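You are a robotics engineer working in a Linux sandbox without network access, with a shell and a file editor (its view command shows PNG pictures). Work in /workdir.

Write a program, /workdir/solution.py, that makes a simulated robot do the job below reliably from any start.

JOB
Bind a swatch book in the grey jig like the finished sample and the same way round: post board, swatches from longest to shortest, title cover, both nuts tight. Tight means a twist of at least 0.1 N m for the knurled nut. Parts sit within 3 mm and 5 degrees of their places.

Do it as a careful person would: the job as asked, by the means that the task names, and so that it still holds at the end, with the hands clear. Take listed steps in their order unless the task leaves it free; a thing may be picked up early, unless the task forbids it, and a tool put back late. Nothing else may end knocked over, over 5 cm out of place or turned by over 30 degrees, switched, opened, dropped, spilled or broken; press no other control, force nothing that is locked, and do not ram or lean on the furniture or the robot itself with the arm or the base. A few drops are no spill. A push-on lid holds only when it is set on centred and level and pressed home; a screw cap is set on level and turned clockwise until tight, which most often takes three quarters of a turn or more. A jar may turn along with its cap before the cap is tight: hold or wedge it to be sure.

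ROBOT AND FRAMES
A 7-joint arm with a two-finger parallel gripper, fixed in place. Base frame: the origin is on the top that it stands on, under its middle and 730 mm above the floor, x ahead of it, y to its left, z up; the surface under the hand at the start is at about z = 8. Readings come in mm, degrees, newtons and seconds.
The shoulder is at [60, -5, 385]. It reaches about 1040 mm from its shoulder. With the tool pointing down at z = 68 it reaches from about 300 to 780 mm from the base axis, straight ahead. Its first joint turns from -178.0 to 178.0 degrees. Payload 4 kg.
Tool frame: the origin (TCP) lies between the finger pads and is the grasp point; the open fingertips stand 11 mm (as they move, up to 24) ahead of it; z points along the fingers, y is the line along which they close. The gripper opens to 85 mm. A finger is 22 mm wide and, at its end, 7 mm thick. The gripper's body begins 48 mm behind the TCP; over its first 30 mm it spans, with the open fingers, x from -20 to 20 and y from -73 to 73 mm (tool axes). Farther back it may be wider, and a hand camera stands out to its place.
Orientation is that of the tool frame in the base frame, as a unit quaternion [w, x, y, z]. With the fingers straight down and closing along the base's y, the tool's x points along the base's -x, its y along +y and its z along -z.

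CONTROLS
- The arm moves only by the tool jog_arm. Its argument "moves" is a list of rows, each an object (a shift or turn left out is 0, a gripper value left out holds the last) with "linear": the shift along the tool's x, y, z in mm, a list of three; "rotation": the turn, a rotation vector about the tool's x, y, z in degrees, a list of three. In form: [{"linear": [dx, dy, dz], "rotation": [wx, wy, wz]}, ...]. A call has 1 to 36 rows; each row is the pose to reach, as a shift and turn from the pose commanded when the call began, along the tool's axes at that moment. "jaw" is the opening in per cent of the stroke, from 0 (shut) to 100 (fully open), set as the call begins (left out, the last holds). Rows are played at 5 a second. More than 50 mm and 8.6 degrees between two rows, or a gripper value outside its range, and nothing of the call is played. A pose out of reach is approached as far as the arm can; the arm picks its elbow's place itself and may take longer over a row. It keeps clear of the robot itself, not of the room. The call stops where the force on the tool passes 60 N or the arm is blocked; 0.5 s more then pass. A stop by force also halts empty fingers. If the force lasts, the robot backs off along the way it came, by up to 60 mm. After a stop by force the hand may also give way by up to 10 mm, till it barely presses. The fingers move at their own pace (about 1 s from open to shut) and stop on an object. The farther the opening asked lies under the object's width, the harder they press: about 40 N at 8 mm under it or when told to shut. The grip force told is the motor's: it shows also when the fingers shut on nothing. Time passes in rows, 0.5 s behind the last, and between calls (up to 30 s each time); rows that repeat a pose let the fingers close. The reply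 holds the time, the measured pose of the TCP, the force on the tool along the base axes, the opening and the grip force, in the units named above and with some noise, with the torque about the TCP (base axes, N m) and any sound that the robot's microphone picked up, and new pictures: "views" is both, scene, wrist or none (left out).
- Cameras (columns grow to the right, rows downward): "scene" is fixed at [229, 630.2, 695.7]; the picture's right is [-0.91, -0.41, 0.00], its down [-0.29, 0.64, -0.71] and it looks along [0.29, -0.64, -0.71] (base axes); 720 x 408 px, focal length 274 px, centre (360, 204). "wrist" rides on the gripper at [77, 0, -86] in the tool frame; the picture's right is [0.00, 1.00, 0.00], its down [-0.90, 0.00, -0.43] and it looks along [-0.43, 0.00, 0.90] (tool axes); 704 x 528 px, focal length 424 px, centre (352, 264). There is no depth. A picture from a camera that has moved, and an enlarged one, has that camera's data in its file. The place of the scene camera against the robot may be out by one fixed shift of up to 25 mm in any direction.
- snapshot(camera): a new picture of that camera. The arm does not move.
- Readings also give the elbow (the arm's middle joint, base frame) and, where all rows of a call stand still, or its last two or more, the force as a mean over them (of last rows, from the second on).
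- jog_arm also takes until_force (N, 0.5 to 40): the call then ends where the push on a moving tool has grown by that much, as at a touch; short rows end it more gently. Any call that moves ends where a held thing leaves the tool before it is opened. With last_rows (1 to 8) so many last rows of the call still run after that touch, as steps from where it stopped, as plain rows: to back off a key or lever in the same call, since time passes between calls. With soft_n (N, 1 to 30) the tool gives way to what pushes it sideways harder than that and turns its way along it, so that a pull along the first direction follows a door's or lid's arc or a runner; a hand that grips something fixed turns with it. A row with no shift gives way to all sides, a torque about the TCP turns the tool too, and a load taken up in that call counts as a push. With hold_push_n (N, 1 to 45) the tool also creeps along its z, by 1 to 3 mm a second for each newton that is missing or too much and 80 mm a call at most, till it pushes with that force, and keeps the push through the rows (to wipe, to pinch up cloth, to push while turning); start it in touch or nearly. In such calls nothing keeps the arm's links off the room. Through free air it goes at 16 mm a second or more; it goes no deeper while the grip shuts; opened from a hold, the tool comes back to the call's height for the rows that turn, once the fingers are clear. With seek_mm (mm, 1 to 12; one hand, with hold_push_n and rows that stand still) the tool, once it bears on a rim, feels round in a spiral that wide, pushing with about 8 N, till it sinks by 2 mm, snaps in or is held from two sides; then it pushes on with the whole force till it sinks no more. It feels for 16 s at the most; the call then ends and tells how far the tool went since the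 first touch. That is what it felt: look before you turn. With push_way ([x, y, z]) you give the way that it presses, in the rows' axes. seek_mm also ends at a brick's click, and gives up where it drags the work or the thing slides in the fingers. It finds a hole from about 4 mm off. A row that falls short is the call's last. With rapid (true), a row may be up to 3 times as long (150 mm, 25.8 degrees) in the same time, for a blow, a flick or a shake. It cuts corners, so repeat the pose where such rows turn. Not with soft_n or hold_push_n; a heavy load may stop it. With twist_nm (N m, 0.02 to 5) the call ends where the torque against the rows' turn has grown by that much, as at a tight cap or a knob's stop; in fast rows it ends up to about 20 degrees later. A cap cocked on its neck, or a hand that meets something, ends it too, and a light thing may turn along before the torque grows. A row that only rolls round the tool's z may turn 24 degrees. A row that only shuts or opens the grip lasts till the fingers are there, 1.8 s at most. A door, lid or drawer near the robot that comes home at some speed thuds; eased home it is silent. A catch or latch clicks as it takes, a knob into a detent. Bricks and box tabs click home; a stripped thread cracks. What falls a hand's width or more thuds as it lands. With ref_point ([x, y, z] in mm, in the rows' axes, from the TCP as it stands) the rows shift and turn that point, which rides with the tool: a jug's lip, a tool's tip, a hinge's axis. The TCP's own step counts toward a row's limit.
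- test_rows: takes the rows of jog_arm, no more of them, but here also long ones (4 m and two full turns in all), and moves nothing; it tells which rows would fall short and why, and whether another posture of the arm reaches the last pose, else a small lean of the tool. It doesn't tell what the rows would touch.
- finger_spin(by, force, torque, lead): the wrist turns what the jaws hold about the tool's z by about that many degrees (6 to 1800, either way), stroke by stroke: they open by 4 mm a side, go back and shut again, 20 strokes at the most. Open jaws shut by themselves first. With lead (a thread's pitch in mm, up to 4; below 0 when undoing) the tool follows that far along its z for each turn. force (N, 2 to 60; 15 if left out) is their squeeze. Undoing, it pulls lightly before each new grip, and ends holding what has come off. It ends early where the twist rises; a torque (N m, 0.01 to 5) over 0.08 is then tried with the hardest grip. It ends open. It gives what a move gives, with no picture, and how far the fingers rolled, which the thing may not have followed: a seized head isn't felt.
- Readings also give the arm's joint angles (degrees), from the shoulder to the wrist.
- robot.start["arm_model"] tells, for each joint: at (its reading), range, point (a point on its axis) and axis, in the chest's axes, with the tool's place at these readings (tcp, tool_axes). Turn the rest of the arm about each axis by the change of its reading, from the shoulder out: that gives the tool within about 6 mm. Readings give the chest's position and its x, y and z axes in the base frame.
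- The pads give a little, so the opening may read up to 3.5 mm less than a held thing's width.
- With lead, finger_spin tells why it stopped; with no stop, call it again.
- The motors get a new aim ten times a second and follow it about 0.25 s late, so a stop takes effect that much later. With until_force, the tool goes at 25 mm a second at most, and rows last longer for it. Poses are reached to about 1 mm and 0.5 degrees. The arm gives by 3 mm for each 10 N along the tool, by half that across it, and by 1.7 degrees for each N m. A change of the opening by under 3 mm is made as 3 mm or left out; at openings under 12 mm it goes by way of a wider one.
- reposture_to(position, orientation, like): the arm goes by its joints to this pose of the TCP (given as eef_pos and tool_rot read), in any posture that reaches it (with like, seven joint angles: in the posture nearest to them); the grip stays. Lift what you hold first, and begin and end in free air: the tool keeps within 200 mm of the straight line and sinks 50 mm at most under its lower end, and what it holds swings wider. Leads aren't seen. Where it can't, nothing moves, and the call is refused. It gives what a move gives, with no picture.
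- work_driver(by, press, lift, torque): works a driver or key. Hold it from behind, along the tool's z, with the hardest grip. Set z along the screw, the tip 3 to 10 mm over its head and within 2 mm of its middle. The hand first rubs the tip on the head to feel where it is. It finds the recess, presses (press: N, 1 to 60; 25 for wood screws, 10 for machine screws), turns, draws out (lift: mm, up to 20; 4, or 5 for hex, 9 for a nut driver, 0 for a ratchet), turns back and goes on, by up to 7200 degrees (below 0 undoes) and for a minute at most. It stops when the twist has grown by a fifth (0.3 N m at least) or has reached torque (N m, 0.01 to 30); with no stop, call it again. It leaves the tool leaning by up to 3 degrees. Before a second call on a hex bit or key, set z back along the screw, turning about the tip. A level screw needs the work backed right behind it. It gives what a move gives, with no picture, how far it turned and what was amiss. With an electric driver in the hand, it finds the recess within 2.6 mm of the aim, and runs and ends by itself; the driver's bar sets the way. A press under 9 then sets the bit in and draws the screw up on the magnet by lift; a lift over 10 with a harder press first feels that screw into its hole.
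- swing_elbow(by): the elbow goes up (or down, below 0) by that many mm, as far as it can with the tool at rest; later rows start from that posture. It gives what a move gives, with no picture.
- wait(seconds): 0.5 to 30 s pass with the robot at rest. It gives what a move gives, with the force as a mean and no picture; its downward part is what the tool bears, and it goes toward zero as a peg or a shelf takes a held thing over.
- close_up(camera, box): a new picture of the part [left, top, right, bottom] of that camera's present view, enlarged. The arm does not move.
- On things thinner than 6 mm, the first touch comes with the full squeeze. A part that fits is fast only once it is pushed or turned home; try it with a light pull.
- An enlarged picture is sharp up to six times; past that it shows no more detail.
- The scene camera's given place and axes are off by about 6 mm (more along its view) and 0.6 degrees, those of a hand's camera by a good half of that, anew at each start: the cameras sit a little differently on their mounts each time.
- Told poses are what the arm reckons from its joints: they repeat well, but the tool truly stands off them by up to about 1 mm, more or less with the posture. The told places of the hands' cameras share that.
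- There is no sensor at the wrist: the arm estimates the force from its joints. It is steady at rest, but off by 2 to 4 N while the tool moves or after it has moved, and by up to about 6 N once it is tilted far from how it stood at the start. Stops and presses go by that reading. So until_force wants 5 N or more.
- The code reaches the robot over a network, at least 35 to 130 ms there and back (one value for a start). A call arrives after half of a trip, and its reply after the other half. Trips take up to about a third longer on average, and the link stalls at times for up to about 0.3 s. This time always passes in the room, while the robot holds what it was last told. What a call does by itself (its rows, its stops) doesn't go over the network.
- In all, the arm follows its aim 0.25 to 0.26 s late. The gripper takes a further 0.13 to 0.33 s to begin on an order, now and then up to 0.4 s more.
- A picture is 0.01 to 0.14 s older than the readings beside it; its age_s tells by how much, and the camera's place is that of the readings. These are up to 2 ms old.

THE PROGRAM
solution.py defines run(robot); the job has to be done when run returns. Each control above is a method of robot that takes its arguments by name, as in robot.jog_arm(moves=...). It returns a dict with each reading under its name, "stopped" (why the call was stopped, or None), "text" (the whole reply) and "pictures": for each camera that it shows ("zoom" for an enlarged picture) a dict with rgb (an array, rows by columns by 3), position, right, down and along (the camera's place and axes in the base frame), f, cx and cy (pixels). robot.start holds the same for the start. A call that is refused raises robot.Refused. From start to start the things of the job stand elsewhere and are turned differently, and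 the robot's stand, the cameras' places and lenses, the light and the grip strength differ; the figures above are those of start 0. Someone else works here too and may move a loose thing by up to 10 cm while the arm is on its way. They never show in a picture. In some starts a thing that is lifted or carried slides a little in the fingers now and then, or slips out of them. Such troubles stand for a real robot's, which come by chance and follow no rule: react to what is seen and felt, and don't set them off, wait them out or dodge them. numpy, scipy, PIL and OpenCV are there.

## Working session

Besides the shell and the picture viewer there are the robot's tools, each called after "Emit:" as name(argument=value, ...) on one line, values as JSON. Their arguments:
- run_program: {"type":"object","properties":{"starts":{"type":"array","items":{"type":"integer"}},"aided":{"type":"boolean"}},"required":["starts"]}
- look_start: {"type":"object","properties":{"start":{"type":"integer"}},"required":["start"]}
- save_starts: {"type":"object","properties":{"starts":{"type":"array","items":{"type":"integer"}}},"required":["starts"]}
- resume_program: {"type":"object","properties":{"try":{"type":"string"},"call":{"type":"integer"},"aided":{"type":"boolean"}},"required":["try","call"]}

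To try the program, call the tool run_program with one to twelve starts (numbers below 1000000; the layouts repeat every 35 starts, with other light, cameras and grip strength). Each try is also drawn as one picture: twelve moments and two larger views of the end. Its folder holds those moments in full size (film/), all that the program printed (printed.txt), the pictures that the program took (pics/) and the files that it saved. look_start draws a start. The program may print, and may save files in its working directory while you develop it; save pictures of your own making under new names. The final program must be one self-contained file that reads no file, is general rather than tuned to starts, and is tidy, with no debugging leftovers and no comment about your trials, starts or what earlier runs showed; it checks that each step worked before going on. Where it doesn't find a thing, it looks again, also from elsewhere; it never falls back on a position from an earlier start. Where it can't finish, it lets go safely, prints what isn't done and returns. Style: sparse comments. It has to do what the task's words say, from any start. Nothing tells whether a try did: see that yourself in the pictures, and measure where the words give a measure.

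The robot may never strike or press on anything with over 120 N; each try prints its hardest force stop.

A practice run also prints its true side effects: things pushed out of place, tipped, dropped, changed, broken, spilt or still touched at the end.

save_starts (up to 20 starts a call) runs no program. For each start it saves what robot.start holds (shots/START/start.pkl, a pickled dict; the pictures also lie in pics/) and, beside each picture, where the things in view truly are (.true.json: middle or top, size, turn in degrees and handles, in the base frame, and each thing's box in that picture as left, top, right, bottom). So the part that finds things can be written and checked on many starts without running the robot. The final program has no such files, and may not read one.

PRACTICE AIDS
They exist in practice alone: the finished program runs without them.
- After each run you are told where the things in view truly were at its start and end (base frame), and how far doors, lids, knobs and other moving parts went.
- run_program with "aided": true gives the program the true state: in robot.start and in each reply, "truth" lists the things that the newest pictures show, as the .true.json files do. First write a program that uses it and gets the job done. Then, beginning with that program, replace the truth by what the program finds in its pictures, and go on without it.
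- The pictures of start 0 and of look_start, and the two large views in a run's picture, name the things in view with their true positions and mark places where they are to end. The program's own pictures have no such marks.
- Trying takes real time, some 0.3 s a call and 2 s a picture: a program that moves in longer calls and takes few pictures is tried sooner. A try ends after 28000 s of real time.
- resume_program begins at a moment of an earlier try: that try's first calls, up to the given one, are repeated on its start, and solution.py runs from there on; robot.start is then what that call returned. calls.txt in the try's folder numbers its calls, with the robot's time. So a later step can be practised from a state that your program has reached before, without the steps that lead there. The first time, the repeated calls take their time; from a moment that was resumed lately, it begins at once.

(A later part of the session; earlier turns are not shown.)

```bash
cd /workdir; cat src/g_job.py
```

```text
# ---------------------------------------------------------------- the job

HOVER = 125.0
CARRY = 84.0
TRIES = 10
RECOIL = 2.0
BLOCKED = 40.0
NUT_OPENING = 30.0
NUT_LIFT = 20.0
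THREAD_START = POST_TOP - 2.6
TWIST = 0.25
TURNING_LEAN = 45.0
CLEAR_OF_MOUNT = 245.0
NUDGES = ((0, 0), (0, 0), (-1.4, 0), (1.4, 0), (0, 1.4), (0, -1.4), (-2.8, 0), (2.8, 0))


def way_up(take, by):
    """Tool poses that lift a thing and keep it from under the robot's mounting plate."""
    aside = frame((max(0.0, CLEAR_OF_MOUNT - take[0, 3]), 0, 0))
    return [raised(take, min(by, 25)), aside @ raised(take, min(by, 45)), aside @ raised(take, by)]


def end_grips(name):
    """Grips near one end of a plate that lean towards the other, each with its drawback."""
    length, grips = PLATES[name][0], []
    for way, inset, lean, ahead in grid([1, -1], [20, 28], [24, 29, 34], [1, -1]):
        tip = (HEAD - length / 2 - way * (length / 2 - inset), 0, 11 * np.sin(np.radians(lean)) - 1.5)
        grip = frame(tip, down(0 if way == ahead else 180, ahead * lean))
        grips.append((backed(grip, tip_ahead(WIDTH)), 0.1 * inset + 0.2 * abs(lean - 29)))
    return grips


def tipping(name, grip):
    """Tool poses that bring a plate up to stand on its far edge, and lay it down over that edge.

    They are given in a frame on that edge. On the way down the plate swivels between the pads.
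    """
    length, thickness = PLATES[name]
    by_head = grip[0, 3] > HEAD - length / 2
    tool = inv(flat(HEAD - length * by_head, 0, thickness, 180 * by_head)) @ grip
    pinch = np.array([apply(tool, tip_ahead(WIDTH) * UP)[0] - 7, 0, -thickness / 2])
    arc = [frame(turn("y", angle) @ pinch, turn("y", 96 - 50 * ramp(angle, 112, 168))) @ frame(-pinch) @ tool
           for angle in np.arange(96.0, 169.0, 4.0)]
    return [frame(arc[0][:3, 3] + (40, 0, 50), down(heading(tool)))] + arc


def nut_depth(nut):
    """How far a nut reaches below its middle."""
    tilt = np.radians(tilt_of(nut))
    return NUT_H / 2 * np.cos(tilt) + (NUT_R - 0.2) * np.sin(tilt)


def nut_take(nut, yaw, pitch):
    """The tool's pose for taking a nut, with the fingers' lower corner just above what it lies on."""
    lean = np.sin(np.radians(pitch))
    tip = nut[:3, 3] + turn("z", yaw) @ (11 * lean ** 3, 0, 2.5 + 10 * abs(lean) - nut_depth(nut))
    return backed(frame(tip, down(yaw, pitch)), tip_ahead(2 * NUT_R))


def lowest_finger(grip):
    """How far the fingers stay above the underside of the nut that they hold."""
    return apply(grip, [(x, 0, tip_ahead(2 * NUT_R)) for x in (-11, 11)])[:, 2].min() + NUT_H / 2


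def fit_for_post(grip):
    return -34 < lean_of(grip) < 39 and lowest_finger(grip) > -1.0


class Job(Bench):
    def __init__(self, robot):
        super().__init__(robot)
        self.troubles = (Trouble, robot.Refused, ValueError, cv2.error)
        self.tight = []
        self.way_back = None
        self.failed = []
        self.round = 0

    def tried(self, take):
        """The drawback of a grip that is like one that failed."""
        return sum(15 for T in self.failed if apart(T, take)[0] < 10 and apart(T, take)[1] < 35)

    def fail(self, take, reason):
        self.failed.append(take)
        raise Trouble(reason)

    def lift(self, by):
        take = self.way_back = self.arm.aim
        self.arm.move(raised(take, 8), *way_up(take, by), step=15)

    def let_go(self, opening):
        self.way_back = None
        self.arm.grip(opening)
        self.arm.move(raised(self.arm.aim, 15), step=8)

    # ------------------------------------------------------------ flat parts

    def plate_grips(self, name):
        """Grips, each with its drawback. A plate that slopes sideways may be taken with the hand upright."""
        if name == BOARD:
            return [(frame((*PINS[1], 38), down(yaw, pitch)), 0.2 * abs(pitch))
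                    for yaw in range(-180, 180, 15) for pitch in (0, -12, 12)]
        if self.face_down:
            return end_grips(name)
        slope = np.degrees(np.arcsin(self.plates[name][2, 1]))
        rolls = -slope * np.array([0, 0.5, 1, 1.3]) if 2.5 < abs(slope) < 25 else [0]
        grips = []
        for shift, pitch, roll in grid([0, 6, -6, 20, -20, 34, -34], range(-40, 41, 4), rolls):
            tip = (HEAD - PLATES[name][0] / 2 + shift, 0, abs(np.sin(np.radians((pitch, roll)))) @ (5, -WIDTH / 2) - 1)
            grips.append((backed(frame(tip, turn("x", roll) @ down(0, pitch)), tip_ahead(WIDTH)),
                          0.1 * abs(pitch) + 0.2 * abs(roll) + 0.05 * abs(shift) + 3 * (abs(shift) > 7)))
        return grips

    def slats(self, view, points, name):
        """The share of the points that lie over a wooden rest, going by the colour beside the plate named."""
        return share([view], "wood", points * (1, 1, 0) + 4 * UP, SHAPES[name].solids(self.plates[name]))

    def choose_grip(self, name, view=None):
        """The best grip, and its drawback."""
        arm, pose = self.arm, self.plates[name]
        goal = raised(self.book, LEVEL[name])
        solids = self.obstacles(pose[:3, 3], plate=name)
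        hand = hand_points(30 if name == BOARD else 66)
        tips = grid(np.linspace(-11, 11, 5), [-39, -34, 34, 39], [tip_ahead(WIDTH)])
        swept = grid(np.linspace(-12, 12, 7), [-41, -36, -31, 31, 36, 41], [tip_ahead(WIDTH)])
        options = []
        for grip, cost in self.plate_grips(name):
            take, put = pose @ grip, (pose if self.face_down else goal) @ grip
            strain = arm.strain(take, backed(take, HOVER), put, raised(put, 60))
            cost += 8 * strain + 100 * (strain > 1) + 0.01 * (abs(arm.roll_of(take)) + abs(arm.roll_of(put)))
            options.append((cost + self.tried(take), grip))

        def surcharge(grip):
            cost = 4 * np.clip(2 - clearance(apply(pose @ grip, hand), solids), 0, 8)
            if name != BOARD:
                shallow = pose @ raised(grip, PLATES[name][1] - 1.2)
                ends = apply(shallow, tips)
                cost += 2 * max(0, -1 - clearance(apply(pose @ grip, tips), [TABLE]))
                cost += BLOCKED * (clearance(ends, solids + [TABLE]) < -1 or clearance(apply(shallow, hand), solids) < -0.5)
                if view is not None and ends[:, 2].min() < REST_TOP - 1:
                    cost += np.clip(250 * (self.slats(view, apply(shallow, swept), name) - 0.03), 0, BLOCKED)
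            return cost

        cost, grip = cheapest(options, surcharge)
        say("grip", name, show(grip), round(cost, 1))  #D
        return grip, cost

    def drag_clear(self, name, view, again):
        """Draws a plate that cannot be gripped where it lies into the open, under the shut fingers."""
        arm, pose, (length, thickness) = self.arm, self.plates[name], PLATES[name]
        solids = self.obstacles(pose[:3, 3], plate=name)
        middle = apply(pose, (HEAD - length / 2, 0, thickness))
        face = apply(pose, grid(np.linspace(HEAD - length, HEAD, 15), np.linspace(-27, 27, 7), [thickness]))
        sides = np.r_[-47:-30:4, 31:48:4]
        stretch = length / 2 if self.face_down else 16
        room = apply(levelled(pose, 0), grid(HEAD - length / 2 + np.linspace(-stretch, stretch, 7), sides, [4]))
        downhill = pose[:3, 2] * (1, 1, 0)
        steep = tilt_of(pose) > 25

        def drawback(shift):
            way = np.vstack([face + t * shift for t in (0.25, 0.5, 0.75, 1)])
            end = np.vstack([face * (1, 1, 0) + 2 * UP, room]) + shift
            wood = 80 * self.slats(view, room + shift, name) + 120 * self.slats(view, way[way[:, 2] < 12], name)
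            return (10 * max(0, -clearance(way, solids)) + np.clip(10 - clearance(end, solids), 0, 25) + wood
                    + 0.05 * max(0, norm((middle + shift - self.centre)[:2]) - 180))

        shifts = [size * way for size in (25, 40, 60, 85, 110) for way in ring(1.0, 24)]
        shift = cheapest([(0.06 * norm(s) - (90 if steep else 25) * downhill @ unit(s), s) for s in shifts], drawback)[1]
        # Pressing low spares a rest under the plate, but the fingers slide off a slope unless they press high.
        height_cost = -0.6 if steep or again else 0.5
        options = []
        for along, across, roll, pitch in grid([0, -20, 20], range(-18, 19, 6), range(-90, 91, 30), [0, -15, 15, -30, 30]):
            spot = apply(pose, (HEAD - length / 2 + along, across, thickness))
            T = backed(frame(spot, down(arm.bearing(spot) + roll, pitch)), tip_ahead(0))
            strain = arm.strain(T, frame(shift) @ T, raised(T, 60))
            options.append((0.1 * norm(spot - middle) + height_cost * spot[2] + 0.2 * abs(pitch) + 0.01 * abs(roll)
                            + 6 * strain + 100 * (strain > 1), T))
        hand = hand_points(0)
        T = cheapest(options, lambda T: 4 * np.clip(3 - clearance(apply(T, hand), solids), 0, 10))[1]
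        say("drag", show(T), shift)  #D
        arm.move(raised(T, max(arm.aim[2, 3] - T[2, 3], 60)), opening=0, hold=4)
        arm.move(raised(T, 32 if steep else 20))
        if arm.feel(raised(T, -12)):
            way = (T[:3, :3].T @ -UP).tolist()
            arm.play(steps(arm.aim, frame(shift) @ arm.aim, 3.2), hold_push_n=8.0, push_way=way)
            arm.aim = raised(arm.aim, arm.pose[2, 3] - arm.aim[2, 3])
            self.plates[name] = frame(shift) @ pose
        arm.move(raised(arm.aim, 30))
        self.locate_plate(name)

    def approach_plate(self, name):
        """Looks at the plate from above till it lies where it was last seen; returns the grip to take."""
        arm, length, drags = self.arm, PLATES[name][0], 0
        for _ in range(6):
            expected = self.plates[name]
            grip, cost = self.choose_grip(name)
            above = expected @ grip
            if cost >= BLOCKED:
                middle = apply(expected, (HEAD - length / 2, 0, 20))
                above = frame(middle, down(arm.bearing(middle) + np.clip(arm.roll_of(above), -100, 100), 10))
            arm.rise(TRAVEL)
            view = arm.look(backed(above, HOVER), opening=66)
            fit = refit_plate(name, expected, view, ASKEW if name == BOARD else LYING, ASKEW, self.sample_solids(),
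                              self.face_down)
            if fit.quality < GOOD:
                other = self.sight_plate(name, view, apply(expected, (HEAD - length / 2, 0, 0)), 130)
                fit = other if other and other.quality > fit.quality else fit
            if fit.quality < FAIR:
                self.locate_plate(name)
                continue
            say("hover", name, show(fit.pose), round(fit.quality, 2))  #D
            self.plates[name] = fit.pose
            self.face_down = self.round > 0 and untitled(view, fit.pose) if name == COVER else fit.face_down
            grip, cost = self.choose_grip(name, view)
            if name != BOARD and (cost >= BLOCKED or len(self.failed) >= 2):
                self.failed = []
                self.drag_clear(name, view, drags % 2)
                drags += 1
            elif apart(fit.pose, expected)[0] < 6 and apart(fit.pose, expected)[1] < 5:
                return grip
        raise Trouble(f"the {name} cannot be reached")

    def pick_plate(self, name):
        """Takes a swatch by its long edges, or the board by its inner post; returns the grip."""
        arm, thickness = self.arm, PLATES[name][1]
        opening, width, gap = (30.0, 2 * POST_R, 38) if name == BOARD else (66.0, WIDTH, 14)
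        grip = self.approach_plate(name)
        pose = self.plates[name]
        view = arm.look(backed(pose @ grip, 85), backed(pose @ grip, gap + 9), opening=opening)
        fit = refit_plate(name, pose, view, ASKEW if name == BOARD else LYING, ASKEW, (), self.face_down)
        say("close", name, show(fit.pose), round(fit.quality, 2))  #D
        if fit.quality < 0.3:
            raise Trouble(f"the {name} has moved")
        pose = self.plates[name] = fit.pose if tilt_of(fit.pose) > 1 else levelled(fit.pose, fit.pose[2, 3])
        # The fingertips move ahead as they shut, so the open ones feel that much deeper.
        reach = tip_ahead(width) - tip_ahead(opening)
        arm.move(backed(pose @ grip, gap))
        take = arm.trimmed(pose @ grip)
        if arm.feel(backed(take, -reach), step=3.0):
            short = max(0.0, reach - RECOIL - offset(take, arm.aim)[2])
            if short > (10 if name == BOARD else thickness - 0.8):
                self.fail(pose @ grip, f"something is in the way beside the {name}")
            take = backed(take, short)
        arm.move(take, free=False)
        arm.grip(max(0.0, width - 5.5))
        if not arm.holds() or abs(arm.opening - width + 0.8) > 2.5:
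            self.fail(pose @ grip, f"the fingers missed the {name}")
        grip = inv(pose) @ arm.pose
        self.lost = self.plates.pop(name)
        self.lift(max(CARRY - pose[2, 3], 30))
        return grip

    def held_plate(self, name, grip, view):
        """The grip as it is now."""
        firm = firmness(1.0, (1, 1, 2)) if name == BOARD else GRIPPED
        loose = firmness(5, 12) if name == BOARD else SLID
        fit = refit_plate(name, view.tool @ inv(grip), view, firm, loose)
        say("held", name, show(inv(fit.pose) @ view.tool), round(fit.quality, 2))  #D
        if not self.arm.holds() or fit.quality < 0.3:
            raise Trouble(f"the {name} is not properly in the fingers")
        return inv(fit.pose) @ view.tool

    def free_lane(self, length, poses):
        """A frame on the table with that much room along its x, where the tool poses given in it are easy."""
        arm, solids = self.arm, self.obstacles(self.jig[:3, 3])
        lane = grid(np.linspace(-10, length + 10, 12), range(-45, 46, 15), [4])
        hand = np.vstack([apply(T, hand_points(66)[::5]) for T in poses])
        options = []
        for x, y, way in grid(range(-180, 181, 20), range(-130, 131, 20), range(85, 276, 19)):
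            middle = self.jig[:3, 3] + (x, y, 0)
            spot = flat(*middle, arm.bearing(middle) + way) @ frame((-length / 2, 0, 0))
            strain = arm.strain(*[spot @ T for T in poses])
            options.append((8 * strain + 100 * (strain > 1) + 0.02 * np.hypot(x, y), spot))

        def surcharge(spot):
            cost = 3 * np.clip(6 - clearance(apply(spot, lane), solids), 0, 30)
            if cost < 15:
                cost += 3 * np.clip(10 - clearance(apply(spot, hand), solids), 0, 30)
                return cost + 40 * share([self.overview], "wood", apply(spot, lane))
            return cost + 130

        cost, spot = cheapest(options, surcharge)
        say("lane", show(spot), round(cost, 1))  #D
        return spot

    def turn_over(self, name, grip):
        arm, poses = self.arm, tipping(name, grip)
        spot = self.free_lane(PLATES[name][0], [poses[k] for k in (0, 1, 6, -1)])
        above, on_edge, *arc = [spot @ T for T in poses]
        arm.rise(above[2, 3])
        arm.move(upright(arm.aim), above, raised(on_edge, 45), raised(on_edge, 20), step=25, swing=6)
< truncated lines 291-420 >
        tips = grid(np.linspace(-12, 12, 7), [-24, -20, -16, -13, 13, 16, 20, 24], [tip_ahead(NUT_OPENING) - 4])
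        options = []
        for take in takes or self.nut_takes(nut):
            strain = arm.strain(take, backed(take, 60), backed(take, HOVER - 15))
            options.append((6 * strain + 100 * (strain > 1) + 0.25 * abs(lean_of(take)) + 0.01 * abs(arm.roll_of(take))
                            + self.tried(take), take))

        def surcharge(take):
            cost = 3 * np.clip(4 - clearance(apply(take, hand), solids), 0, 12)
            cost += sum(10 * max(0, 3 - clearance(apply(backed(take, by), hand), solids)) for by in (28, 45, 60))
            return cost + (0 if view is None else 30 * share([view], "wood", apply(take, tips), [nut_solid(nut)]))

        cost, take = cheapest(options, surcharge)
        say("nut take", show(take), round(cost, 1))  #D
        return take

    def pick_nut(self):
        """Takes a loose nut; returns the grip."""
        arm = self.arm
        if self.round or not self.nuts:
            self.locate_nut()
        for _ in range(6):
            expected = self.nuts[0]
            arm.rise(TRAVEL)
            view = arm.look(backed(self.choose_take(expected), HOVER - 15), opening=66)
            self.nuts.pop(0)
            fit = refit_loose_nut(expected, view)
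            say("hover nut", show(fit.pose), round(fit.quality, 2))  #D
            if fit.quality > 0.6:
                nut = fit.pose
                self.note_nuts([nut])
                take = self.choose_take(nut, view)
                shallow = apply(raised(take, nut_depth(nut) - 2), hand_points(NUT_OPENING))
                if tilt_of(nut) < 70 or clearance(shallow, self.obstacles(nut[:3, 3], nut=nut)) > 0.5:
                    return self.take_nut(take)
                self.free_nut(nut)
                continue
            self.lost = expected
            nearby = self.sight_nuts(view, expected[:3, 3], 130)
            self.false_nuts.append(expected[:3, 3])
            if not nearby:
                self.locate_nut()
        raise Trouble("the nut is not where it was seen")

    def hover_over(self, take, opening):
        above = backed(take, 60)
        self.arm.move(raised(above, max(self.arm.aim[2, 3] - above[2, 3], 0)), above, opening=opening)

    def free_nut(self, nut):
        """Takes a nut that has rolled against something by its faces, and sets it down in the open."""
        arm, solids = self.arm, self.obstacles(nut[:3, 3], nut=nut)
        way = unit(np.cross(nut[:3, 2], UP))
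        way = max((way, -way), key=lambda way: clearance(nut[None, :3, 3] + 25 * way, solids))
        yaws = np.degrees(np.arctan2(way[1], way[0])) + np.arange(-30, 31, 15)
        take = self.choose_take(nut, takes=[frame(turn("z", yaw) @ (6, 0, 0)) @ nut_take(nut, yaw + about, pitch)
                                            for yaw, about, pitch in grid(yaws, [0, 180], range(-24, 25, 8))])
        self.hover_over(take, 26)
        arm.move(backed(take, 28), hold=1)
        arm.feel(arm.trimmed(take), step=2.5)
        arm.grip(NUT_H - 5.5)
        there = frame(40 * way) @ arm.aim
        arm.move(raised(arm.aim, 12), raised(there, 12), step=10)
        arm.feel(there)
        self.let_go(26)
        self.nuts[0] = frame(40 * way) @ nut

    def grasp_nut(self, take):
        arm = self.arm
        arm.grip(2 * NUT_R - 5.5)
        if not arm.holds() or abs(arm.opening - 19) > 2.5:
            self.fail(take, "the fingers missed the nut")

    def take_nut(self, take):
        arm, nut = self.arm, self.nuts[0]
        self.hover_over(take, NUT_OPENING + 6)
        fit = refit_loose_nut(nut, arm.look(backed(take, 28)))
        say("close nut", show(fit.pose), round(fit.quality, 2))  #D
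        if fit.quality < FAIR:
            self.false_nuts.append(nut[:3, 3])
            raise Trouble("the nut has moved")
        nut = self.nuts[0] = fit.pose
        yaw = heading(take)
        if tilt_of(nut) > 10:
            yaw += wrap(2 * (axis_yaw(nut) - yaw)) / 2
        take = nut_take(nut, yaw, lean_of(take))
        arm.move(backed(take, 26), opening=NUT_OPENING, hold=2)
        if arm.feel(arm.trimmed(take), step=2.5) and arm.aim[2, 3] - take[2, 3] > nut_depth(nut) - 1.5:
            self.fail(take, "something is in the way beside the nut")
        self.grasp_nut(take)
        # The nut's frame is set square to the fingers, with z up or else away from the camera.
        axis = turn("z", -yaw) @ nut[:3, 2]
        tipped = (np.degrees(np.arctan2(axis[0], axis[2])) + 135) % 180 - 135
        grip = inv(frame(nut[:3, 3], turn("z", yaw) @ turn("y", tipped))) @ arm.pose
        self.nuts.pop(0)
        self.lift(NUT_LIFT)
        return grip

    def route(self, goal):
        """Tool poses that take a held nut to goal, no higher than the things on the way ask for."""
        arm = self.arm
        hand = hand_points(2 * NUT_R)
        # The wrist may flip over if the hand rolls far while it leans.
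        rolls_far = abs(arm.roll_of(goal) - arm.roll_of(arm.aim)) > 50
        way = [arm.aim] + arm.rows_to([upright(arm.aim), upright(goal)] * bool(rolls_far) + [goal], 20)
        height, poses = arm.aim[2, 3], []
        for T, ahead in zip(way, way[1:]):
            solids = self.obstacles(ahead[:3, 3]) + [(frame(REST_TOP * UP), *TABLE[1:])]
            while height < TRAVEL and clearance(apply(raised(ahead, height - ahead[2, 3]), hand), solids) < 12:
                height += 4
            poses.append(raised(T, height - T[2, 3]))
        return poses + [raised(goal, max(0, height - goal[2, 3])), goal]

    def held_nut(self, grip, view):
        """The grip as it is now, as far as the view can tell."""
        nut, seen = view.tool @ inv(grip), True
        if abs(facing(view, nut)) > 0.3:
            fit = refit_nut(nut, view, firmness((2, 0.3, 1.0), (0.1, 1.0, 0.1)), firmness((8, 0.5, 6), (1, 20, 0.1)))
            nut, seen = fit.pose, fit.quality > 0.35
            say("held nut", show(inv(fit.pose) @ view.tool), round(fit.quality, 2))  #D
        if not (seen and self.arm.holds()):
            raise Trouble("the nut is not properly in the fingers")
        return inv(nut) @ view.tool

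    def best_yaw(self, place, *tools):
        """The frame at that place, turned so that the tool poses given in it are easy and clear."""
        solids = self.obstacles(place) + [TABLE]
        hand = np.vstack([apply(T, hand_points(NUT_OPENING)) for T in tools])
        options = []
        for yaw in range(-180, 180, 15):
            spot = flat(*place, yaw_of(self.book) + yaw)
            strain = self.arm.strain(*[raised(spot @ T, by) for T in tools for by in (0, 40)])
            options.append((6 * strain + 100 * (strain > 1) + 0.01 * abs(self.arm.roll_of(spot @ tools[0])), spot))
        high = hand[hand[:, 2] > 8]
        cost, spot = cheapest(options, lambda spot: 3 * np.clip(6 - clearance(apply(spot, high), solids), 0, 30))
        say("yaw", show(spot), round(cost, 1))  #D
        return spot

    def regrip_nut(self, grip):
        """Sets the nut on the cover, flat or on its side, and swings the loosened fingers round it towards upright."""
        arm, lean = self.arm, lean_of(grip)
        quarters = np.sign(lean) * ((abs(lean) + 35) // 90)
        rest = frame((NUT_R if quarters % 2 else NUT_H / 2) * UP, turn("y", 90 * quarters))
        leans = (-TURNING_LEAN, 0, TURNING_LEAN) if quarters else (0,)
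        spot = self.best_yaw(apply(self.book, (0, 8, BOOK_TOP)), rest @ grip, *[nut_take(rest, 0, a) for a in leans])
        nut = spot @ rest
        grip = self.held_nut(grip, arm.look(*self.route(raised(nut, NUT_LIFT) @ grip), step=25, swing=6))
        arm.move(raised(nut, 6) @ grip, step=8)
        arm.feel(arm.trimmed(raised(nut, -1.5) @ grip), step=1.5)
        self.way_back = None
        arm.grip(2 * NUT_R + 6)
        takes = [nut_take(nut, yaw_of(spot), a) for a in np.linspace(lean_of(arm.aim), -TURNING_LEAN * np.sign(quarters), 12)]
        arm.move(*takes, swing=5)
        arm.move(arm.trimmed(takes[-1]), hold=1)
        self.grasp_nut(takes[-1])
        grip = inv(nut) @ arm.pose
        self.lift(NUT_LIFT)
        return grip

    def set_nut(self, k, grip):
        """Lowers the nut onto the post; returns the grip, and the nut's pose if the thread has caught it."""
        arm = self.arm
        post = self.best_yaw(apply(self.book, (*PINS[k], THREAD_START + NUT_H / 2)), grip)
        tip = POST_TOP - THREAD_START
        view = arm.look(*self.route(raised(post, CARRY - JIG_TOP - THREAD_START) @ grip), step=25)
        grip = self.held_nut(grip, view)
        book = self.sight_posts(view, [nut_solid(view.tool @ inv(grip))] + self.screwed_solids())
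        post[:2, 3] = apply(book, (*PINS[k], 0))[:2]
        for dx, dy in NUDGES:
            aim = frame((dx, dy, 0)) @ post
            grip = self.held_nut(grip, arm.look(raised(aim, tip + 5) @ grip, step=15))
            if not fit_for_post(grip):
                return grip, None
            arm.move(arm.trimmed(raised(aim, tip + 2) @ grip), hold=1)
            # A nut that the thread has caught would lift the book with it.
            way_back, self.way_back = self.way_back, None
            arm.feel(arm.trimmed(raised(aim, -4.5) @ grip), step=1.2)
            view = arm.look(free=False)
            grip = self.held_nut(grip, view)
            nut = view.tool @ inv(grip)
            say("nut at", show(inv(post) @ nut))  #D
            if -2.4 < nut[2, 3] - post[2, 3] < tip - 0.9:
                return grip, nut
            arm.move(raised(arm.aim, 14), step=5)
            self.way_back = way_back
            if nut[2, 3] < post[2, 3]:
                # It slid down the post: the thread only starts from the nut's other face.
                return frame(rotation=turn("y", 180)) @ grip, None
        raise Trouble("the nut does not go onto the post")

    def start_nut(self, k, grip):
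        for _ in range(9):
            if fit_for_post(grip):
                grip, nut = self.set_nut(k, grip)
                if nut is not None:
                    self.let_go(NUT_OPENING + 4)
                    return nut
            grip = self.regrip_nut(grip)
        raise Trouble("the thread does not take the nut")

    def sight_screwed(self, k):
        """The pose of the nut on this post, or None if there is none."""
        seat = self.book @ frame((*PINS[k], BOOK_TOP + NUT_H / 2))
        self.arm.rise(105)
        views = [self.arm.look(seat @ frame((x, 0, 62), down(0)), opening=60) for x in (-45, 0)]
        fit = max((NutFit(raised(seat, z), views, firmness((2, 2, 3), 0.3), 1.0) for z in (0, 2, 4, 6)),
                  key=lambda fit: fit.score("rim"))
        say("screwed", show(inv(seat) @ fit.pose), round(fit.score("rim"), 2))  #D
        return fit.pose if fit.score("rim") > FAIR and norm((fit.pose - seat)[:2, 3]) < 3 else None

    def gap_under(self, nut):
        return nut[2, 3] - NUT_H / 2 - JIG_TOP - BOOK_TOP

    def reach_for(self, nut, roll=0.0):
        arm = self.arm
        T = nut_take(levelled(nut, nut[2, 3] - min(self.gap_under(nut), 0)), arm.bearing(nut[:3, 3]) + roll, 0)
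        self.unwind()
        arm.rise(T[2, 3] + 22)
        arm.move(raised(T, 22), opening=NUT_OPENING + 4, hold=2)
        arm.move(raised(T, 14))
        if arm.feel(arm.trimmed(T)) and arm.aim[2, 3] > T[2, 3] + 3:
            raise Trouble("something is in the way beside the post")

    def run_down(self, nut):
        """Spins the nut until it resists; tells whether it did."""
        self.reach_for(nut)
        for _ in range(2 + int(max(self.gap_under(nut), 0) / 2)):
            self.arm.spin(1800, TWIST)
            if self.arm.reply["stopped"]:
                return True
        return False

    def take_off(self, nut):
        """Unscrews a nut that does not run down; returns the grip."""
        arm = self.arm
        self.reach_for(nut)
        for _ in range(5):
            arm.spin(-1800, 1.0)
            if arm.holds():
                arm.move(raised(arm.aim, NUT_LIFT), step=5)
                return nut_take(np.eye(4), 0, 0)
        raise Trouble("the nut does not come off the post")

    def screw_on(self, k):
        nut = self.sight_screwed(k) if self.round else None
        for anew in (False, False, True, False):
            if nut is None or anew:
                nut = self.start_nut(k, self.pick_nut() if nut is None else self.take_off(nut))
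            resists = self.run_down(nut)
            self.let_go(NUT_OPENING + 4)
            nut = self.sight_screwed(k)
            if nut is not None and resists and self.gap_under(nut) < 2.2:
                self.screwed[k] = nut
                return
        raise Trouble("the nut does not screw down")

    def snug(self, k):
        """Twists with the hardest grip until the pads slide over the knurling."""
        arm = self.arm
        self.reach_for(self.screwed[k], -20)
        arm.grip(0)
        if not arm.holds():
            raise Trouble("the fingers missed the nut")
        arm.move(arm.aim @ flat(0, 0, 0, 50), free=False, swing=3)
        self.let_go(NUT_OPENING + 4)
        self.tight.append(k)

    # ------------------------------------------------------------ the whole

    def recover(self):
        """Puts back what the hand holds, and brings the hand up."""
        arm = self.arm
        arm.aim = arm.pose
        if arm.holds() and self.way_back is not None:
            arm.rise(self.way_back[2, 3] + 70)
            arm.move(*way_up(self.way_back, arm.aim[2, 3] - self.way_back[2, 3])[::-1], step=25)
            arm.feel(self.way_back)
        self.lost = arm.pose
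        if arm.holds():
            self.let_go(min(STROKE, arm.opening + 12))
        self.way_back = None
        arm.move(backed(arm.aim, 20), step=10)
        arm.rise(TRAVEL)

    def attempt(self, step, *arguments):
        self.failed = []
        for self.round in range(TRIES):
            try:
                self.unwind()
                return step(*arguments)
            except self.troubles as trouble:
                reason = trouble
                say("TROUBLE", arguments, trouble)  #D
            for _ in range(3):
                with suppress(*self.troubles):
                    self.recover()
                    break
        raise Trouble(reason)

    def work(self):
        self.attempt(self.survey)
        for name in PLATES:
            self.attempt(self.bind, name)
        for step in (self.screw_on, self.snug):
            for k in (0, 1):
                self.attempt(step, k)
        self.arm.move(raised(self.arm.aim, 100))


def run(robot):
    job = Job(robot)
    try:
        job.work()
        print("The swatch book is bound and both nuts are tight.")
    except job.troubles as trouble:
        left = [name for name in PLATES if name not in job.bound] + ["nut"] * (2 - len(job.tight))
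        print(f"Stopped because {trouble}. Not done: {', '.join(left)}.")
```

```bash
cd /workdir; sed -n 285,425p src/g_job.py
```

```text
    def turn_over(self, name, grip):
        arm, poses = self.arm, tipping(name, grip)
        spot = self.free_lane(PLATES[name][0], [poses[k] for k in (0, 1, 6, -1)])
        above, on_edge, *arc = [spot @ T for T in poses]
        arm.rise(above[2, 3])
        arm.move(upright(arm.aim), above, raised(on_edge, 45), raised(on_edge, 20), step=25, swing=6)
        self.way_back = None
        arm.feel(raised(on_edge, -20))
        say("foot", arm.aim[2, 3] - on_edge[2, 3])  #D
        arm.play([raised(T, arm.aim[2, 3] - on_edge[2, 3]) for T in arc], until_force=25)
        self.let_go(70)

    def lay_board(self, grip):
        arm = self.arm
        grip = self.held_plate(BOARD, grip, arm.look(raised(self.book, CARRY - JIG_TOP) @ grip, step=25))
        view = arm.look(raised(self.book, 18) @ grip, step=25)
        grip = self.held_plate(BOARD, grip, view)
        fit = refit_jig(self.jig, [view], SHAPES[BOARD].solids(view.tool @ inv(grip)))
        say("jig", show(fit.pose), fit.quality)  #D
        if fit.quality > 0.5 and apart(fit.pose, self.jig)[0] < (12 if self.round else 3):
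            self.jig = levelled(fit.pose if self.round else between(self.jig, fit.pose, 0.5), 0)
            self.book = self.jig @ BOARD_IN_JIG
        arm.move(arm.trimmed(raised(self.book, 10) @ grip), hold=1)
        arm.feel(arm.trimmed(raised(self.book, -1.5) @ grip), step=1.5)
        self.let_go(30)

    def bring_beside(self, name, grip):
        """Carries a plate round the book to its open side; returns the view from there."""
        x, y, _ = (inv(self.book) @ self.arm.aim @ inv(grip))[:3, 3]
        ends = np.clip(x, -195, PLATES[name][0] + 21)
        way = [(ends, 80)] * bool(y < 80 and ends != x) + [(-30, 80), (-30, 62)]
        poses = [self.book @ frame((*place, CARRY - JIG_TOP)) @ grip for place in way]
        return self.arm.look(*[T for T in poses[:-1] if self.arm.strain(T) < 1], poses[-1], step=30)

    def thread(self, name, grip):
        arm = self.arm
        view = self.bring_beside(name, grip)
        grip = self.held_plate(name, grip, view)
        book = self.sight_posts(view, SHAPES[name].solids(view.tool @ inv(grip)))
        arm.move(raised(book, POST_TOP + 18) @ grip, step=20)
        for dx, dy in NUDGES:
            aim = book @ frame((dx, dy, 0))
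            grip = self.held_plate(name, grip, arm.look(raised(aim, POST_TOP + 6) @ grip, step=15))
            arm.move(arm.trimmed(raised(aim, POST_TOP + 3) @ grip), hold=1)
            arm.feel(arm.trimmed(raised(aim, POST_TOP - 6) @ grip), step=1.5)
            view = arm.look(free=False)
            grip = self.held_plate(name, grip, view)
            heights = apply(inv(book) @ view.tool @ inv(grip), np.c_[PINS, (0, 0)])[:, 2]
            say("holes at", heights, show(inv(book) @ view.tool @ inv(grip)))  #D
            if heights.max() < POST_TOP - 3.2:
                break
            arm.move(raised(arm.aim, 10))
        else:
            raise Trouble(f"the {name} does not go onto the posts")
        self.way_back = None
        self.plates[name] = raised(book, LEVEL[name])
        for force in (6.0, 12.0):
            left = (arm.pose @ inv(grip))[2, 3] - JIG_TOP - LEVEL[name]
            if left > 4 or force == 6:
                arm.feel(raised(arm.aim, -left - 0.5), force, step=2.5)
        say("left", (arm.pose @ inv(grip))[2, 3] - JIG_TOP - LEVEL[name])  #D
        self.let_go(66)

    def press(self, point, level):
        """Pushes on the book with shut fingers; tells whether they met it at that level."""
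        arm = self.arm
        arm.rise(110)
        T = self.book @ frame((*point, level + tip_ahead(0)), down(0))
        arm.move(frame((*T[:2, 3], arm.aim[2, 3]), T[:3, :3]), opening=0, hold=5)
        arm.move(raised(T, POST_TOP + 8 - level))
        arm.feel(raised(T, -2), 12.0)
        say("pressed", arm.pose[2, 3] - T[2, 3])  #D
        met = abs(arm.pose[2, 3] - T[2, 3]) < 1.3
        arm.rise(110)
        return met

    def seated(self, name):
        """Looks whether the plate lies in its place, and presses it home if it hangs."""
        goal = raised(self.book, LEVEL[name])
        length, thickness = PLATES[name]
        slack = 1.0
        for again in (False, True, True):
            self.arm.rise(100)
            view = self.arm.look(goal @ frame((HEAD - length / 2, 0, 100), down(0, 8)), opening=STROKE)
            fit = refit_plate(name, goal, view, firmness(1.0, 0.5), ASKEW)
            step = offset(goal, fit.pose) / slack
            say("seated", name, show(inv(goal) @ fit.pose), round(fit.quality, 2))  #D
            if fit.quality * slack > FAIR and norm(step[:2]) < 2.2 and -2.0 < step[2] < 1.6 and tilt_of(fit.pose) < 1.8:
                if name == BOARD:
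                    self.book = levelled(fit.pose, JIG_TOP)
                return True
            if fit.quality < GOOD:
                fit = self.sight_plate(name, view, goal[:3, 3], 100) or fit
            if fit.quality > FAIR and not self.is_bound(fit.pose):
                self.plates[name] = fit.pose
                if not self.in_book(name):
                    return False
            elif again:
                self.plates.pop(name, None)
                return False
            # What the fingers have felt at its level need not be seen as exactly.
            slack = 1.6 if self.press((-57, 0) if name == BOARD else (0, -13), LEVEL[name] + thickness) else 1.0
        return False

    def in_book(self, name):
        pins = apply(inv(self.book) @ self.plates[name], np.c_[PINS, (0, 0)])
        return norm(pins[:, :2] - PINS, axis=1).max() < 3.5 and pins[:, 2].max() < (8 if name == BOARD else POST_TOP)

    def bind(self, name):
        if name not in self.plates:
            self.locate_plate(name)
        if name == BOARD:
            if not self.in_book(name) or self.round:
                self.lay_board(self.pick_plate(name))
        elif not self.in_book(name):
            grip = self.pick_plate(name)
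            if self.face_down:
                self.turn_over(name, grip)
                raise Trouble(f"the {name} lay face down")
            self.thread(name, grip)
        if not self.seated(name):
            raise Trouble(f"the {name} does not lie in its place")
        self.plates.pop(name, None)
        self.bound.append(name)

    # ------------------------------------------------------------ nuts

    def nut_takes(self, nut):
        yaws = self.arm.bearing(nut[:3, 3]) + np.arange(-150, 151, 10)
        if tilt_of(nut) > 10:
            yaws = axis_yaw(nut) + np.array([0, 180])
        return [nut_take(nut, yaw, pitch) for yaw, pitch in grid(yaws, range(-36, 37, 4))]

    def choose_take(self, nut, view=None, takes=None):
        arm, solids = self.arm, self.obstacles(nut[:3, 3], nut=nut)
        hand = hand_points(NUT_OPENING)
        tips = grid(np.linspace(-12, 12, 7), [-24, -20, -16, -13, 13, 16, 20, 24], [tip_ahead(NUT_OPENING) - 4])
        options = []
        for take in takes or self.nut_takes(nut):
            strain = arm.strain(take, backed(take, 60), backed(take, HOVER - 15))
            options.append((6 * strain + 100 * (strain > 1) + 0.25 * abs(lean_of(take)) + 0.01 * abs(arm.roll_of(take))
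```

```bash
cd /workdir; cat src/e_arm.py src/f_bench.py
```

```text
# ---------------------------------------------------------------- the arm

STROKE = 85.2
PITCH = 1.0
WRIST = 309.5
ELBOW_UP = np.array([0.0, 25.0, 0.0, 90.0, 0.0, 60.0, 0.0])


def down(yaw, pitch=0.0):
    """Fingers down and leaning out by pitch, with the camera on the side that yaw points to."""
    return turn("z", yaw) @ turn("y", -pitch) @ np.diag([1.0, -1.0, -1.0])


def heading(T):
    """The yaw of a tool pose, as down() takes it."""
    return np.degrees(np.arctan2(T[0, 1], -T[1, 1]))


def lean_of(T):
    """The pitch of a tool pose, as down() takes it."""
    way = turn("z", -heading(T)) @ T[:3, 2]
    return np.degrees(np.arctan2(way[0], -way[2]))


def upright(T):
    return frame(T[:3, 3], down(heading(T)))


def raised(T, by):
    return frame(by * UP) @ T


def backed(T, by):
    return T @ frame(-by * UP)


def between(A, B, t):
    return nudged(A, t * offset(A, B))


def steps(A, B, step, swing=7.0):
    shift, angle = apart(A, B)
    count = int(max(1, np.ceil(shift / step), np.ceil(angle / swing)))
    return [between(A, B, (k + 1) / count) for k in range(count)]


class Arm:
    def __init__(self, robot):
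        self.robot = robot
        self.read(robot.start)
        self.aim = self.pose
        self.shoulder = np.array(robot.start["chest position"]) + robot.start["arm_model"]["point"][1]
        self.mounts = [inv(self.pose) @ camera_frame(robot.start["pictures"]["wrist"])]
        self.camera = Camera(self.mounts[0])
        self.ledge = []
        self.cramped = False

    def read(self, reply):
        w, x, y, z = reply["tool_rot"]
        self.pose = frame(reply["eef_pos"], Rotation.from_quat([x, y, z, w]).as_matrix())
        self.reply = reply
        self.opening = float(reply["width"])
        self.force = np.array(reply.get("mean force") or reply["force"], float)
        self.joints = np.array(reply["joint angles"], float)

    def bearing(self, point):
        return np.degrees(np.arctan2(point[1] - self.shoulder[1], point[0] - self.shoulder[0]))

    def roll_of(self, T):
        return wrap(heading(T) - self.bearing(T[:3, 3]))

    def strain(self, *poses):
        """Zero where the arm is at ease, and over one where it may fall short or touch the wall."""
        worst = 0.0
        for T in poses:
            wrist, roll = backed(T, WRIST)[:3, 3] - self.shoulder, self.roll_of(T)
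            outward = wrist[:2] @ unit(T[:2, 3] - self.shoulder[:2])
            worst = max(worst, (275 - outward) / 22, (norm(wrist) - 685) / 32, (abs(roll) - 110) / 40)
            for wall, _, _ in self.ledge[:1]:
                # The elbow swings against the hand's roll.
                elbow = 0.6 * wrist + np.clip(1.3 * roll, -80, 80) * unit(np.cross(wrist, UP))
                edge = wall[:3, 0] @ (wall[:3, 3] - self.shoulder)
                worst = max(worst, (max(wall[:3, 0] @ wrist, wall[:3, 0] @ elbow + 65) - edge + 10) / 30)
        return worst

    def play(self, poses, **options):
        rows = [offset(self.aim, T) for T in poses]
        self.read(self.robot.jog_arm(
            moves=[{"linear": r[:3].tolist(), "rotation": np.degrees(r[3:]).tolist()} for r in rows], **options))
        if not self.reply["stopped"]:
            self.aim = poses[-1]
            return True
        # The aim stays on the rows' line, however far the arm gives.
        line = [between(A, B, t) for A, B in zip([self.aim] + poses, poses) for t in np.linspace(0, 1, 9)]
        self.aim = min(line, key=lambda T: norm(offset(T, self.pose) * (1, 1, 1, 50, 50, 50)))
        if apart(self.aim, self.pose)[0] > 3:
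            self.aim = self.pose
        return False

    def rows_to(self, goals, step, swing=7.0):
        poses, roll = [self.aim], self.roll_of(self.aim)
        if abs(roll) > 150:
            roll = self.joints[6] + wrap(roll - self.joints[6])
        for goal in goals:
            start, wanted = poses[-1], self.roll_of(goal)
            # A long roll has to go the way that the last joint allows.
            for t in (1 / 3, 2 / 3) if abs(wanted - roll) > 120 and abs(wanted) < 160 else ():
                leg = frame((1 - t) * start[:3, 3] + t * goal[:3, 3], turn("z", t * (wanted - roll)) @ start[:3, :3])
                poses += steps(poses[-1], leg, step, swing)
            poses += steps(poses[-1], goal, step, swing)
            roll = wanted
        return poses[1:]

    def move(self, *goals, step=40.0, swing=7.0, hold=0, opening=None, free=True, **options):
        """Goes through the goals on straight lines, and checks that it got there."""
        poses = self.rows_to(goals, step, swing)
        poses += poses[-1:] * hold
        jaw = {} if opening is None else {"jaw": float(np.clip(100 * opening / STROKE, 0, 100))}
        while poses:
            count = next((k for k, T in enumerate(poses) if k == 36 or apart(self.aim, T)[1] > 150), len(poses))
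            now, poses = poses[:count], poses[count:]
            if not self.play(now, **jaw, **({} if poses else options)):
                raise Trouble(f"the arm stopped: {self.reply['stopped']}")
            shift, angle = apart(self.aim, self.pose)
            if shift > 8 or angle > 4:
                self.aim, self.cramped = self.pose, True
                raise Trouble("the arm fell short")
        if free and (shift > 2.0 or angle > 1.2):
            self.aim = self.pose

    def feel(self, goal, force=6.0, step=2.0, **options):
        """Goes slowly towards goal; tells whether it touched something on the way."""
        poses = steps(self.aim, goal, max(step, apart(self.aim, goal)[0] / 35))
        return not self.play(poses, until_force=force, **options)

    def trimmed(self, T):
        """T, shifted so as to make up for how far the hand now stands beside its aim."""
        return frame((self.aim - self.pose)[:3, 3] * (1, 1, 0)) @ T

    def holds(self):
        return self.reply["gripper_force"] > 4 and self.opening > 2.5

    def rise(self, height):
        if self.aim[2, 3] < height - 1:
            self.move(raised(self.aim, height - self.aim[2, 3]), step=30)

    def spin(self, by, torque):
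        self.read(self.robot.finger_spin(by=by, force=15, torque=torque, lead=PITCH if by > 0 else -PITCH))
        self.aim = self.pose

    def grip(self, opening):
        rows = int(abs(opening - self.opening) / 14) + 3
        self.move(self.aim, hold=rows, opening=opening, free=False)

    def look(self, *goals, **options):
        self.move(*(goals or [self.aim]), hold=3, views="wrist", **options)
        picture = self.reply["pictures"]["wrist"]
        if not self.camera.calibrated:
            self.mounts.append(inv(self.pose) @ camera_frame(picture))
            self.camera.told = nudged(self.mounts[0], np.median([offset(self.mounts[0], T) for T in self.mounts], 0))
        return View(picture, self.opening, self.camera)

    def reposture(self, T):
        x, y, z, w = Rotation.from_matrix(T[:3, :3]).as_quat().tolist()
        like = ELBOW_UP + (self.bearing(T[:3, 3]), 0, 0, 0, 0, 0, self.roll_of(T))
        self.read(self.robot.reposture_to(position=T[:3, 3].tolist(), orientation=[w, x, y, z], like=like.tolist()))
        self.aim = T if apart(T, self.pose)[0] < 2 else self.pose
        self.cramped = False


# ---------------------------------------------------------------- what stands where

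TRAVEL = 135.0
WORKSPACE = np.array([520.0, 40.0, 0.0])


def first_found(finder, views):
    """Tries each of the views as the one to search in."""
    for k in range(len(views)):
        found = finder(views[k:] + views[:k])
        if found is not None:
            return found
    return None


class Bench:
    """Finds the things on the table and keeps track of them."""

    def __init__(self, robot):
        self.arm = Arm(robot)
        self.centre = WORKSPACE
        self.sample = self.jig = self.book = self.lost = self.overview = None
        self.plates = {}
        self.face_down = False
        self.nuts = []
        self.false_nuts = []
        self.bound = []
        self.screwed = {}

    def sample_solids(self):
        return [] if self.sample is None else sample_solids(self.sample)

    def screwed_solids(self):
        return [nut_solid(T) for T in self.screwed.values()]

    def book_solids(self):
        if not self.bound:
            return []
        shape = BOOKS[self.bound[-1]]
        return shape.solids(self.book) + shape.rod_solids(self.book) + self.screwed_solids()

    def plate_solids(self, but=None):
        return [s for name, T in self.plates.items() if name != but
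                for s in SHAPES[name].solids(T) + SHAPES[name].rod_solids(T)]

    def obstacles(self, near, plate=None, nut=None):
        solids = self.sample_solids() + JIG.solids(self.jig) + self.book_solids() + self.plate_solids(plate)
        solids += self.arm.ledge + [nut_solid(T) for T in self.nuts if T is not nut]
        return [s for s in solids if clearance(near[None], [s]) < 200]

    def lookouts(self):
        x, y, _ = self.centre
        spots = [((x - 30, y, 440), 0, 25), ((x + 150, y, 300), 0, 25), ((x, y, 260), 80, 0),
                 ((x - 60, y, 230), 0, 0), ((x, y, 260), -80, 0)]
        return [frame(position, down(yaw, pitch)) for position, yaw, pitch in spots]

    def more_lookouts(self):
        x, y, _ = self.centre
        spots = [((x + 150, y + 110, 240), 20), ((x + 150, y - 110, 240), 20), ((x, y - 110, 240), 10),
                 ((x - 110, y - 110, 240), 0), ((x - 110, y + 130, 240), 0), ((x, y + 130, 240), 10)]
        poses = [frame(position, down(0, pitch)) for position, pitch in spots]
        return [T for T in poses if self.arm.strain(T) < 1]

    def views_around(self):
        """Pictures from over the place where a thing was lost, then from all over the table."""
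        self.arm.rise(TRAVEL)
        poses = self.lookouts()[:2] + self.more_lookouts()
        if self.lost is not None:
            near = [frame((*(self.lost[:2, 3] + (dx, 0)), 230), down(0, 15)) for dx in (-20, -70, 60, 130, -130, 190)]
            poses = [T for T in near if self.arm.strain(T) < 0.8][:2] + poses
        for T in poses:
            yield self.arm.look(T, opening=STROKE)

    def reset_posture(self):
        arm, place = self.arm, WORKSPACE + (-40, 0, 330)
        with suppress(Trouble):
            arm.rise(250)
        with suppress(Trouble):
            arm.move(frame(place, arm.aim[:3, :3]), opening=STROKE)
        arm.reposture(frame(place, down(0)))

    def unwind(self):
        """A wrist that has flipped over has little roll left."""
        if self.arm.cramped or abs(self.arm.joints[4]) > 85:
            self.reset_posture()

    def find_work_area(self):
        arm = self.arm
        x, y, _ = WORKSPACE
        self.reset_posture()
        places = []
        for side in (0, -150, 150):
            view = arm.look(frame((x - 50, y + side, 460), down(0, 25)))
            self.sample = find_sample([view], WORKSPACE, 560)
            fits = [find_plate(name, [view], WORKSPACE, 560, self.sample_solids()) for name in SWATCHES]
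            places += [fit.pose[:3, 3] for fit in fits if fit]
            if len(places) >= 4 and np.ptp(places, axis=0)[0] > 250:
                self.centre = (np.min(places, 0) + np.max(places, 0)) / 2 * (1, 1, 0)
                return view
        raise Trouble("the swatches are not to be seen")

    def calibrate(self, views):
        solids, sightings = self.sample_solids(), []
        for name in SWATCHES:
            best = None
            for view in views:
                fit = find_plate(name, [view], self.centre, 420, solids)
                best = fit if fit and (best is None or fit.quality > best.quality) else best
                if best and best.quality > GOOD:
                    break
            fits = [(v, find_plate(name, [v], best.pose[:3, 3], 70, solids)) for v in views if best]
            sightings += [(name, v, fit.pose) for v, fit in fits if fit and apart(fit.pose, best.pose)[0] < 25]
        agreement = calibrate(self.arm.camera, sightings, solids) if len(sightings) >= 10 else 0
        say("cal", show(self.arm.camera.correction), agreement, len(sightings))  #D
        if agreement < 0.6:
            raise Trouble("the pictures do not agree with each other")
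        self.arm.camera.calibrated = True

    def survey(self):
        self.arm.camera = Camera(self.arm.camera.told)
        views = [self.find_work_area()]
        views = [self.arm.look(T) for T in self.lookouts()] + views
        self.sample = first_found(lambda vs: find_sample(vs, self.centre, 480), views)
        self.calibrate(views)
        self.overview = views[0]
        for extra in [None, *self.more_lookouts()]:
            views = views if extra is None else [self.arm.look(extra)] + views[:5]
            self.take_stock(views)
            if self.sample is not None and self.jig is not None:
                break
        else:
            raise Trouble("the jig or the sample is not to be seen")
        if self.jig[:3, 0] @ self.sample[:3, 0] < 0:
            self.jig = self.jig @ flat(0, 0, 0, 180)
        self.book = self.jig @ BOARD_IN_JIG
        things = np.array([T[:3, 3] for T in (self.sample, self.jig, *self.plates.values(), *self.nuts)])
        self.arm.ledge = find_ledge(views, self.jig[:3, 3], things)
        say("ledge", [(show(T), low[2]) for T, low, _ in self.arm.ledge[:1]])  #D
        say("jig", show(self.jig), "sample", show(self.sample), "nuts", [show(T)[:3] for T in self.nuts])  #D
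        for name, T in self.plates.items(): say(name, show(T))  #D

    def take_stock(self, views):
        self.sample = first_found(lambda vs: find_sample(vs, self.centre, 480), views)
        for name in PLATES:
            solids = self.sample_solids() + self.plate_solids(name)
            fit = first_found(lambda vs: find_plate(name, vs, self.centre, 450, solids, name == BOARD), views)
            if fit:
                self.plates[name] = fit.pose
        solids = self.sample_solids() + self.plate_solids()
        self.jig = find_jig(views, self.centre, 220, solids)
        for view in views:
            self.note_nuts([fit.pose for fit in find_nuts(view, self.centre, 520, solids)])

    def note_nuts(self, found):
        self.nuts = found + [T for T in self.nuts if all(apart(T, other)[0] > 15 for other in found)]

    def is_bound(self, pose):
        """Whether what was fitted at this pose is really a part of the book."""
        return bool(self.bound) and clearance(apply(pose, [(0, 0, 1.0)]), BOOKS[self.bound[-1]].solids(self.book)) < -0.3

    def sight_plate(self, name, view, centre, radius):
        best = None
        searches = [(False, REST_TOP, 0), (False, 0.0, 0)] + [(True, z, 0) for z in (REST_TOP, 22.0, 38.0, 54.0)]
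        for askew, z, roll in searches + [(True, 20.0, roll) for roll in (35, 55)]:
            fit = find_plate(name, [view], centre, radius, self.sample_solids(), askew, z, roll, name in SWATCHES)
            if fit and not self.is_bound(fit.pose) and (best is None or fit.quality > best.quality + 0.04):
                best = fit
            if best and best.quality > GOOD and (askew or name != BOARD):
                break
        return best

    def locate_plate(self, name):
        self.lost = self.plates.pop(name, self.lost)
        for view in self.views_around():
            fit = self.sight_plate(name, view, view.eye * (1, 1, 0), 1.1 * view.eye[2])
            if fit:
                self.plates[name], self.face_down = fit.pose, fit.face_down
                return
        raise Trouble(f"the {name} is not to be seen")

    def sight_nuts(self, view, centre, radius):
        """Looks for loose nuts on the table, the jig and the book; tells whether there are any."""
        posts = [(self.book @ frame((*pin, 0)), (-4, -4, BOOK_TOP), (4, 4, POST_TOP)) for pin in PINS]
        fixed = self.sample_solids() + self.screwed_solids() + posts
        book = self.book_solids()
        fits = find_nuts(view, self.book[:3, 3], 55, fixed, JIG_TOP + BOOK_TOP)
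        fits += find_tipped_nuts(view, self.book[:3, 3], 55, fixed, JIG_TOP + BOOK_TOP)
        for x, level in ((-62, 34), (-87, 24), (-112, 14)):
            fits += find_nuts(view, apply(self.book, (x, 0, 0)), 30, fixed, level + JIG_TOP, leaning=True)
        fits = [fit for fit in fits if 0 < clearance(fit.pose[None, :3, 3], book) < 11.5]
        for level in (0.0, REST_TOP):
            fits += find_nuts(view, centre, radius, fixed + book, level)
            fits += find_tipped_nuts(view, centre, radius, fixed + book, level)
        fits += find_nuts(view, centre, radius, fixed + book, REST_TOP, leaning=True)
        found = []
        # Of the fits on one line of sight the best counts, and a flat one on the table is likeliest.
        for fit in sorted(fits, key=lambda fit: 0.06 * (10 < tilt_of(fit.pose) < 70) + fit.pose[2, 3] / 500 - fit.quality):
            place = fit.pose[:3, 3]
            if (norm((place - centre)[:2]) < 1.5 * radius
                    and all(norm(place - other) > 10 for other in self.false_nuts)
                    and all(norm(np.cross(unit(place - view.eye), T[:3, 3] - view.eye)) > 12 for T in found)):
                found.append(fit.pose)
        if self.lost is not None:
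            found.sort(key=lambda T: apart(T, self.lost)[0])
        say("nuts seen", *[show(T) for T in found])  #D
        self.note_nuts(found)
        return bool(found)

    def locate_nut(self):
        for view in self.views_around():
            if self.sight_nuts(view, view.eye * (1, 1, 0), 1.1 * view.eye[2]):
                return
        self.false_nuts = []
        raise Trouble("no loose nut is to be seen")

    def sight_posts(self, view, solids):
        """The book's frame, such that its posts' tips are where this view has them."""
        top = self.bound[-1]
        whole = Fit(BOOKS[top], self.book, [view], firmness((3, 3, 1.5), (0.3, 0.2, 2)), 1.5, solids)
        if whole.score() < 0.4:
            raise Trouble("the book is not as it was left")
        tips = frame((*PINS.mean(0), POST_TOP))
        rough = levelled(whole.pose @ tips, JIG_TOP + POST_TOP) @ inv(tips)
        posts = Fit(POSTS[top], rough, [view], firmness((3, 3, 0.05), (0.02, 0.02, 0.3)), 1.0, solids)
        say("posts", show(inv(self.book) @ rough), round(whole.score(), 2), show(inv(self.book) @ posts.pose), round(posts.score(), 2), posts.count())  #D
        return levelled(posts.pose, JIG_TOP) if posts.score() > 0.55 and apart(posts.pose, rough)[0] < 1.6 else rough
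```

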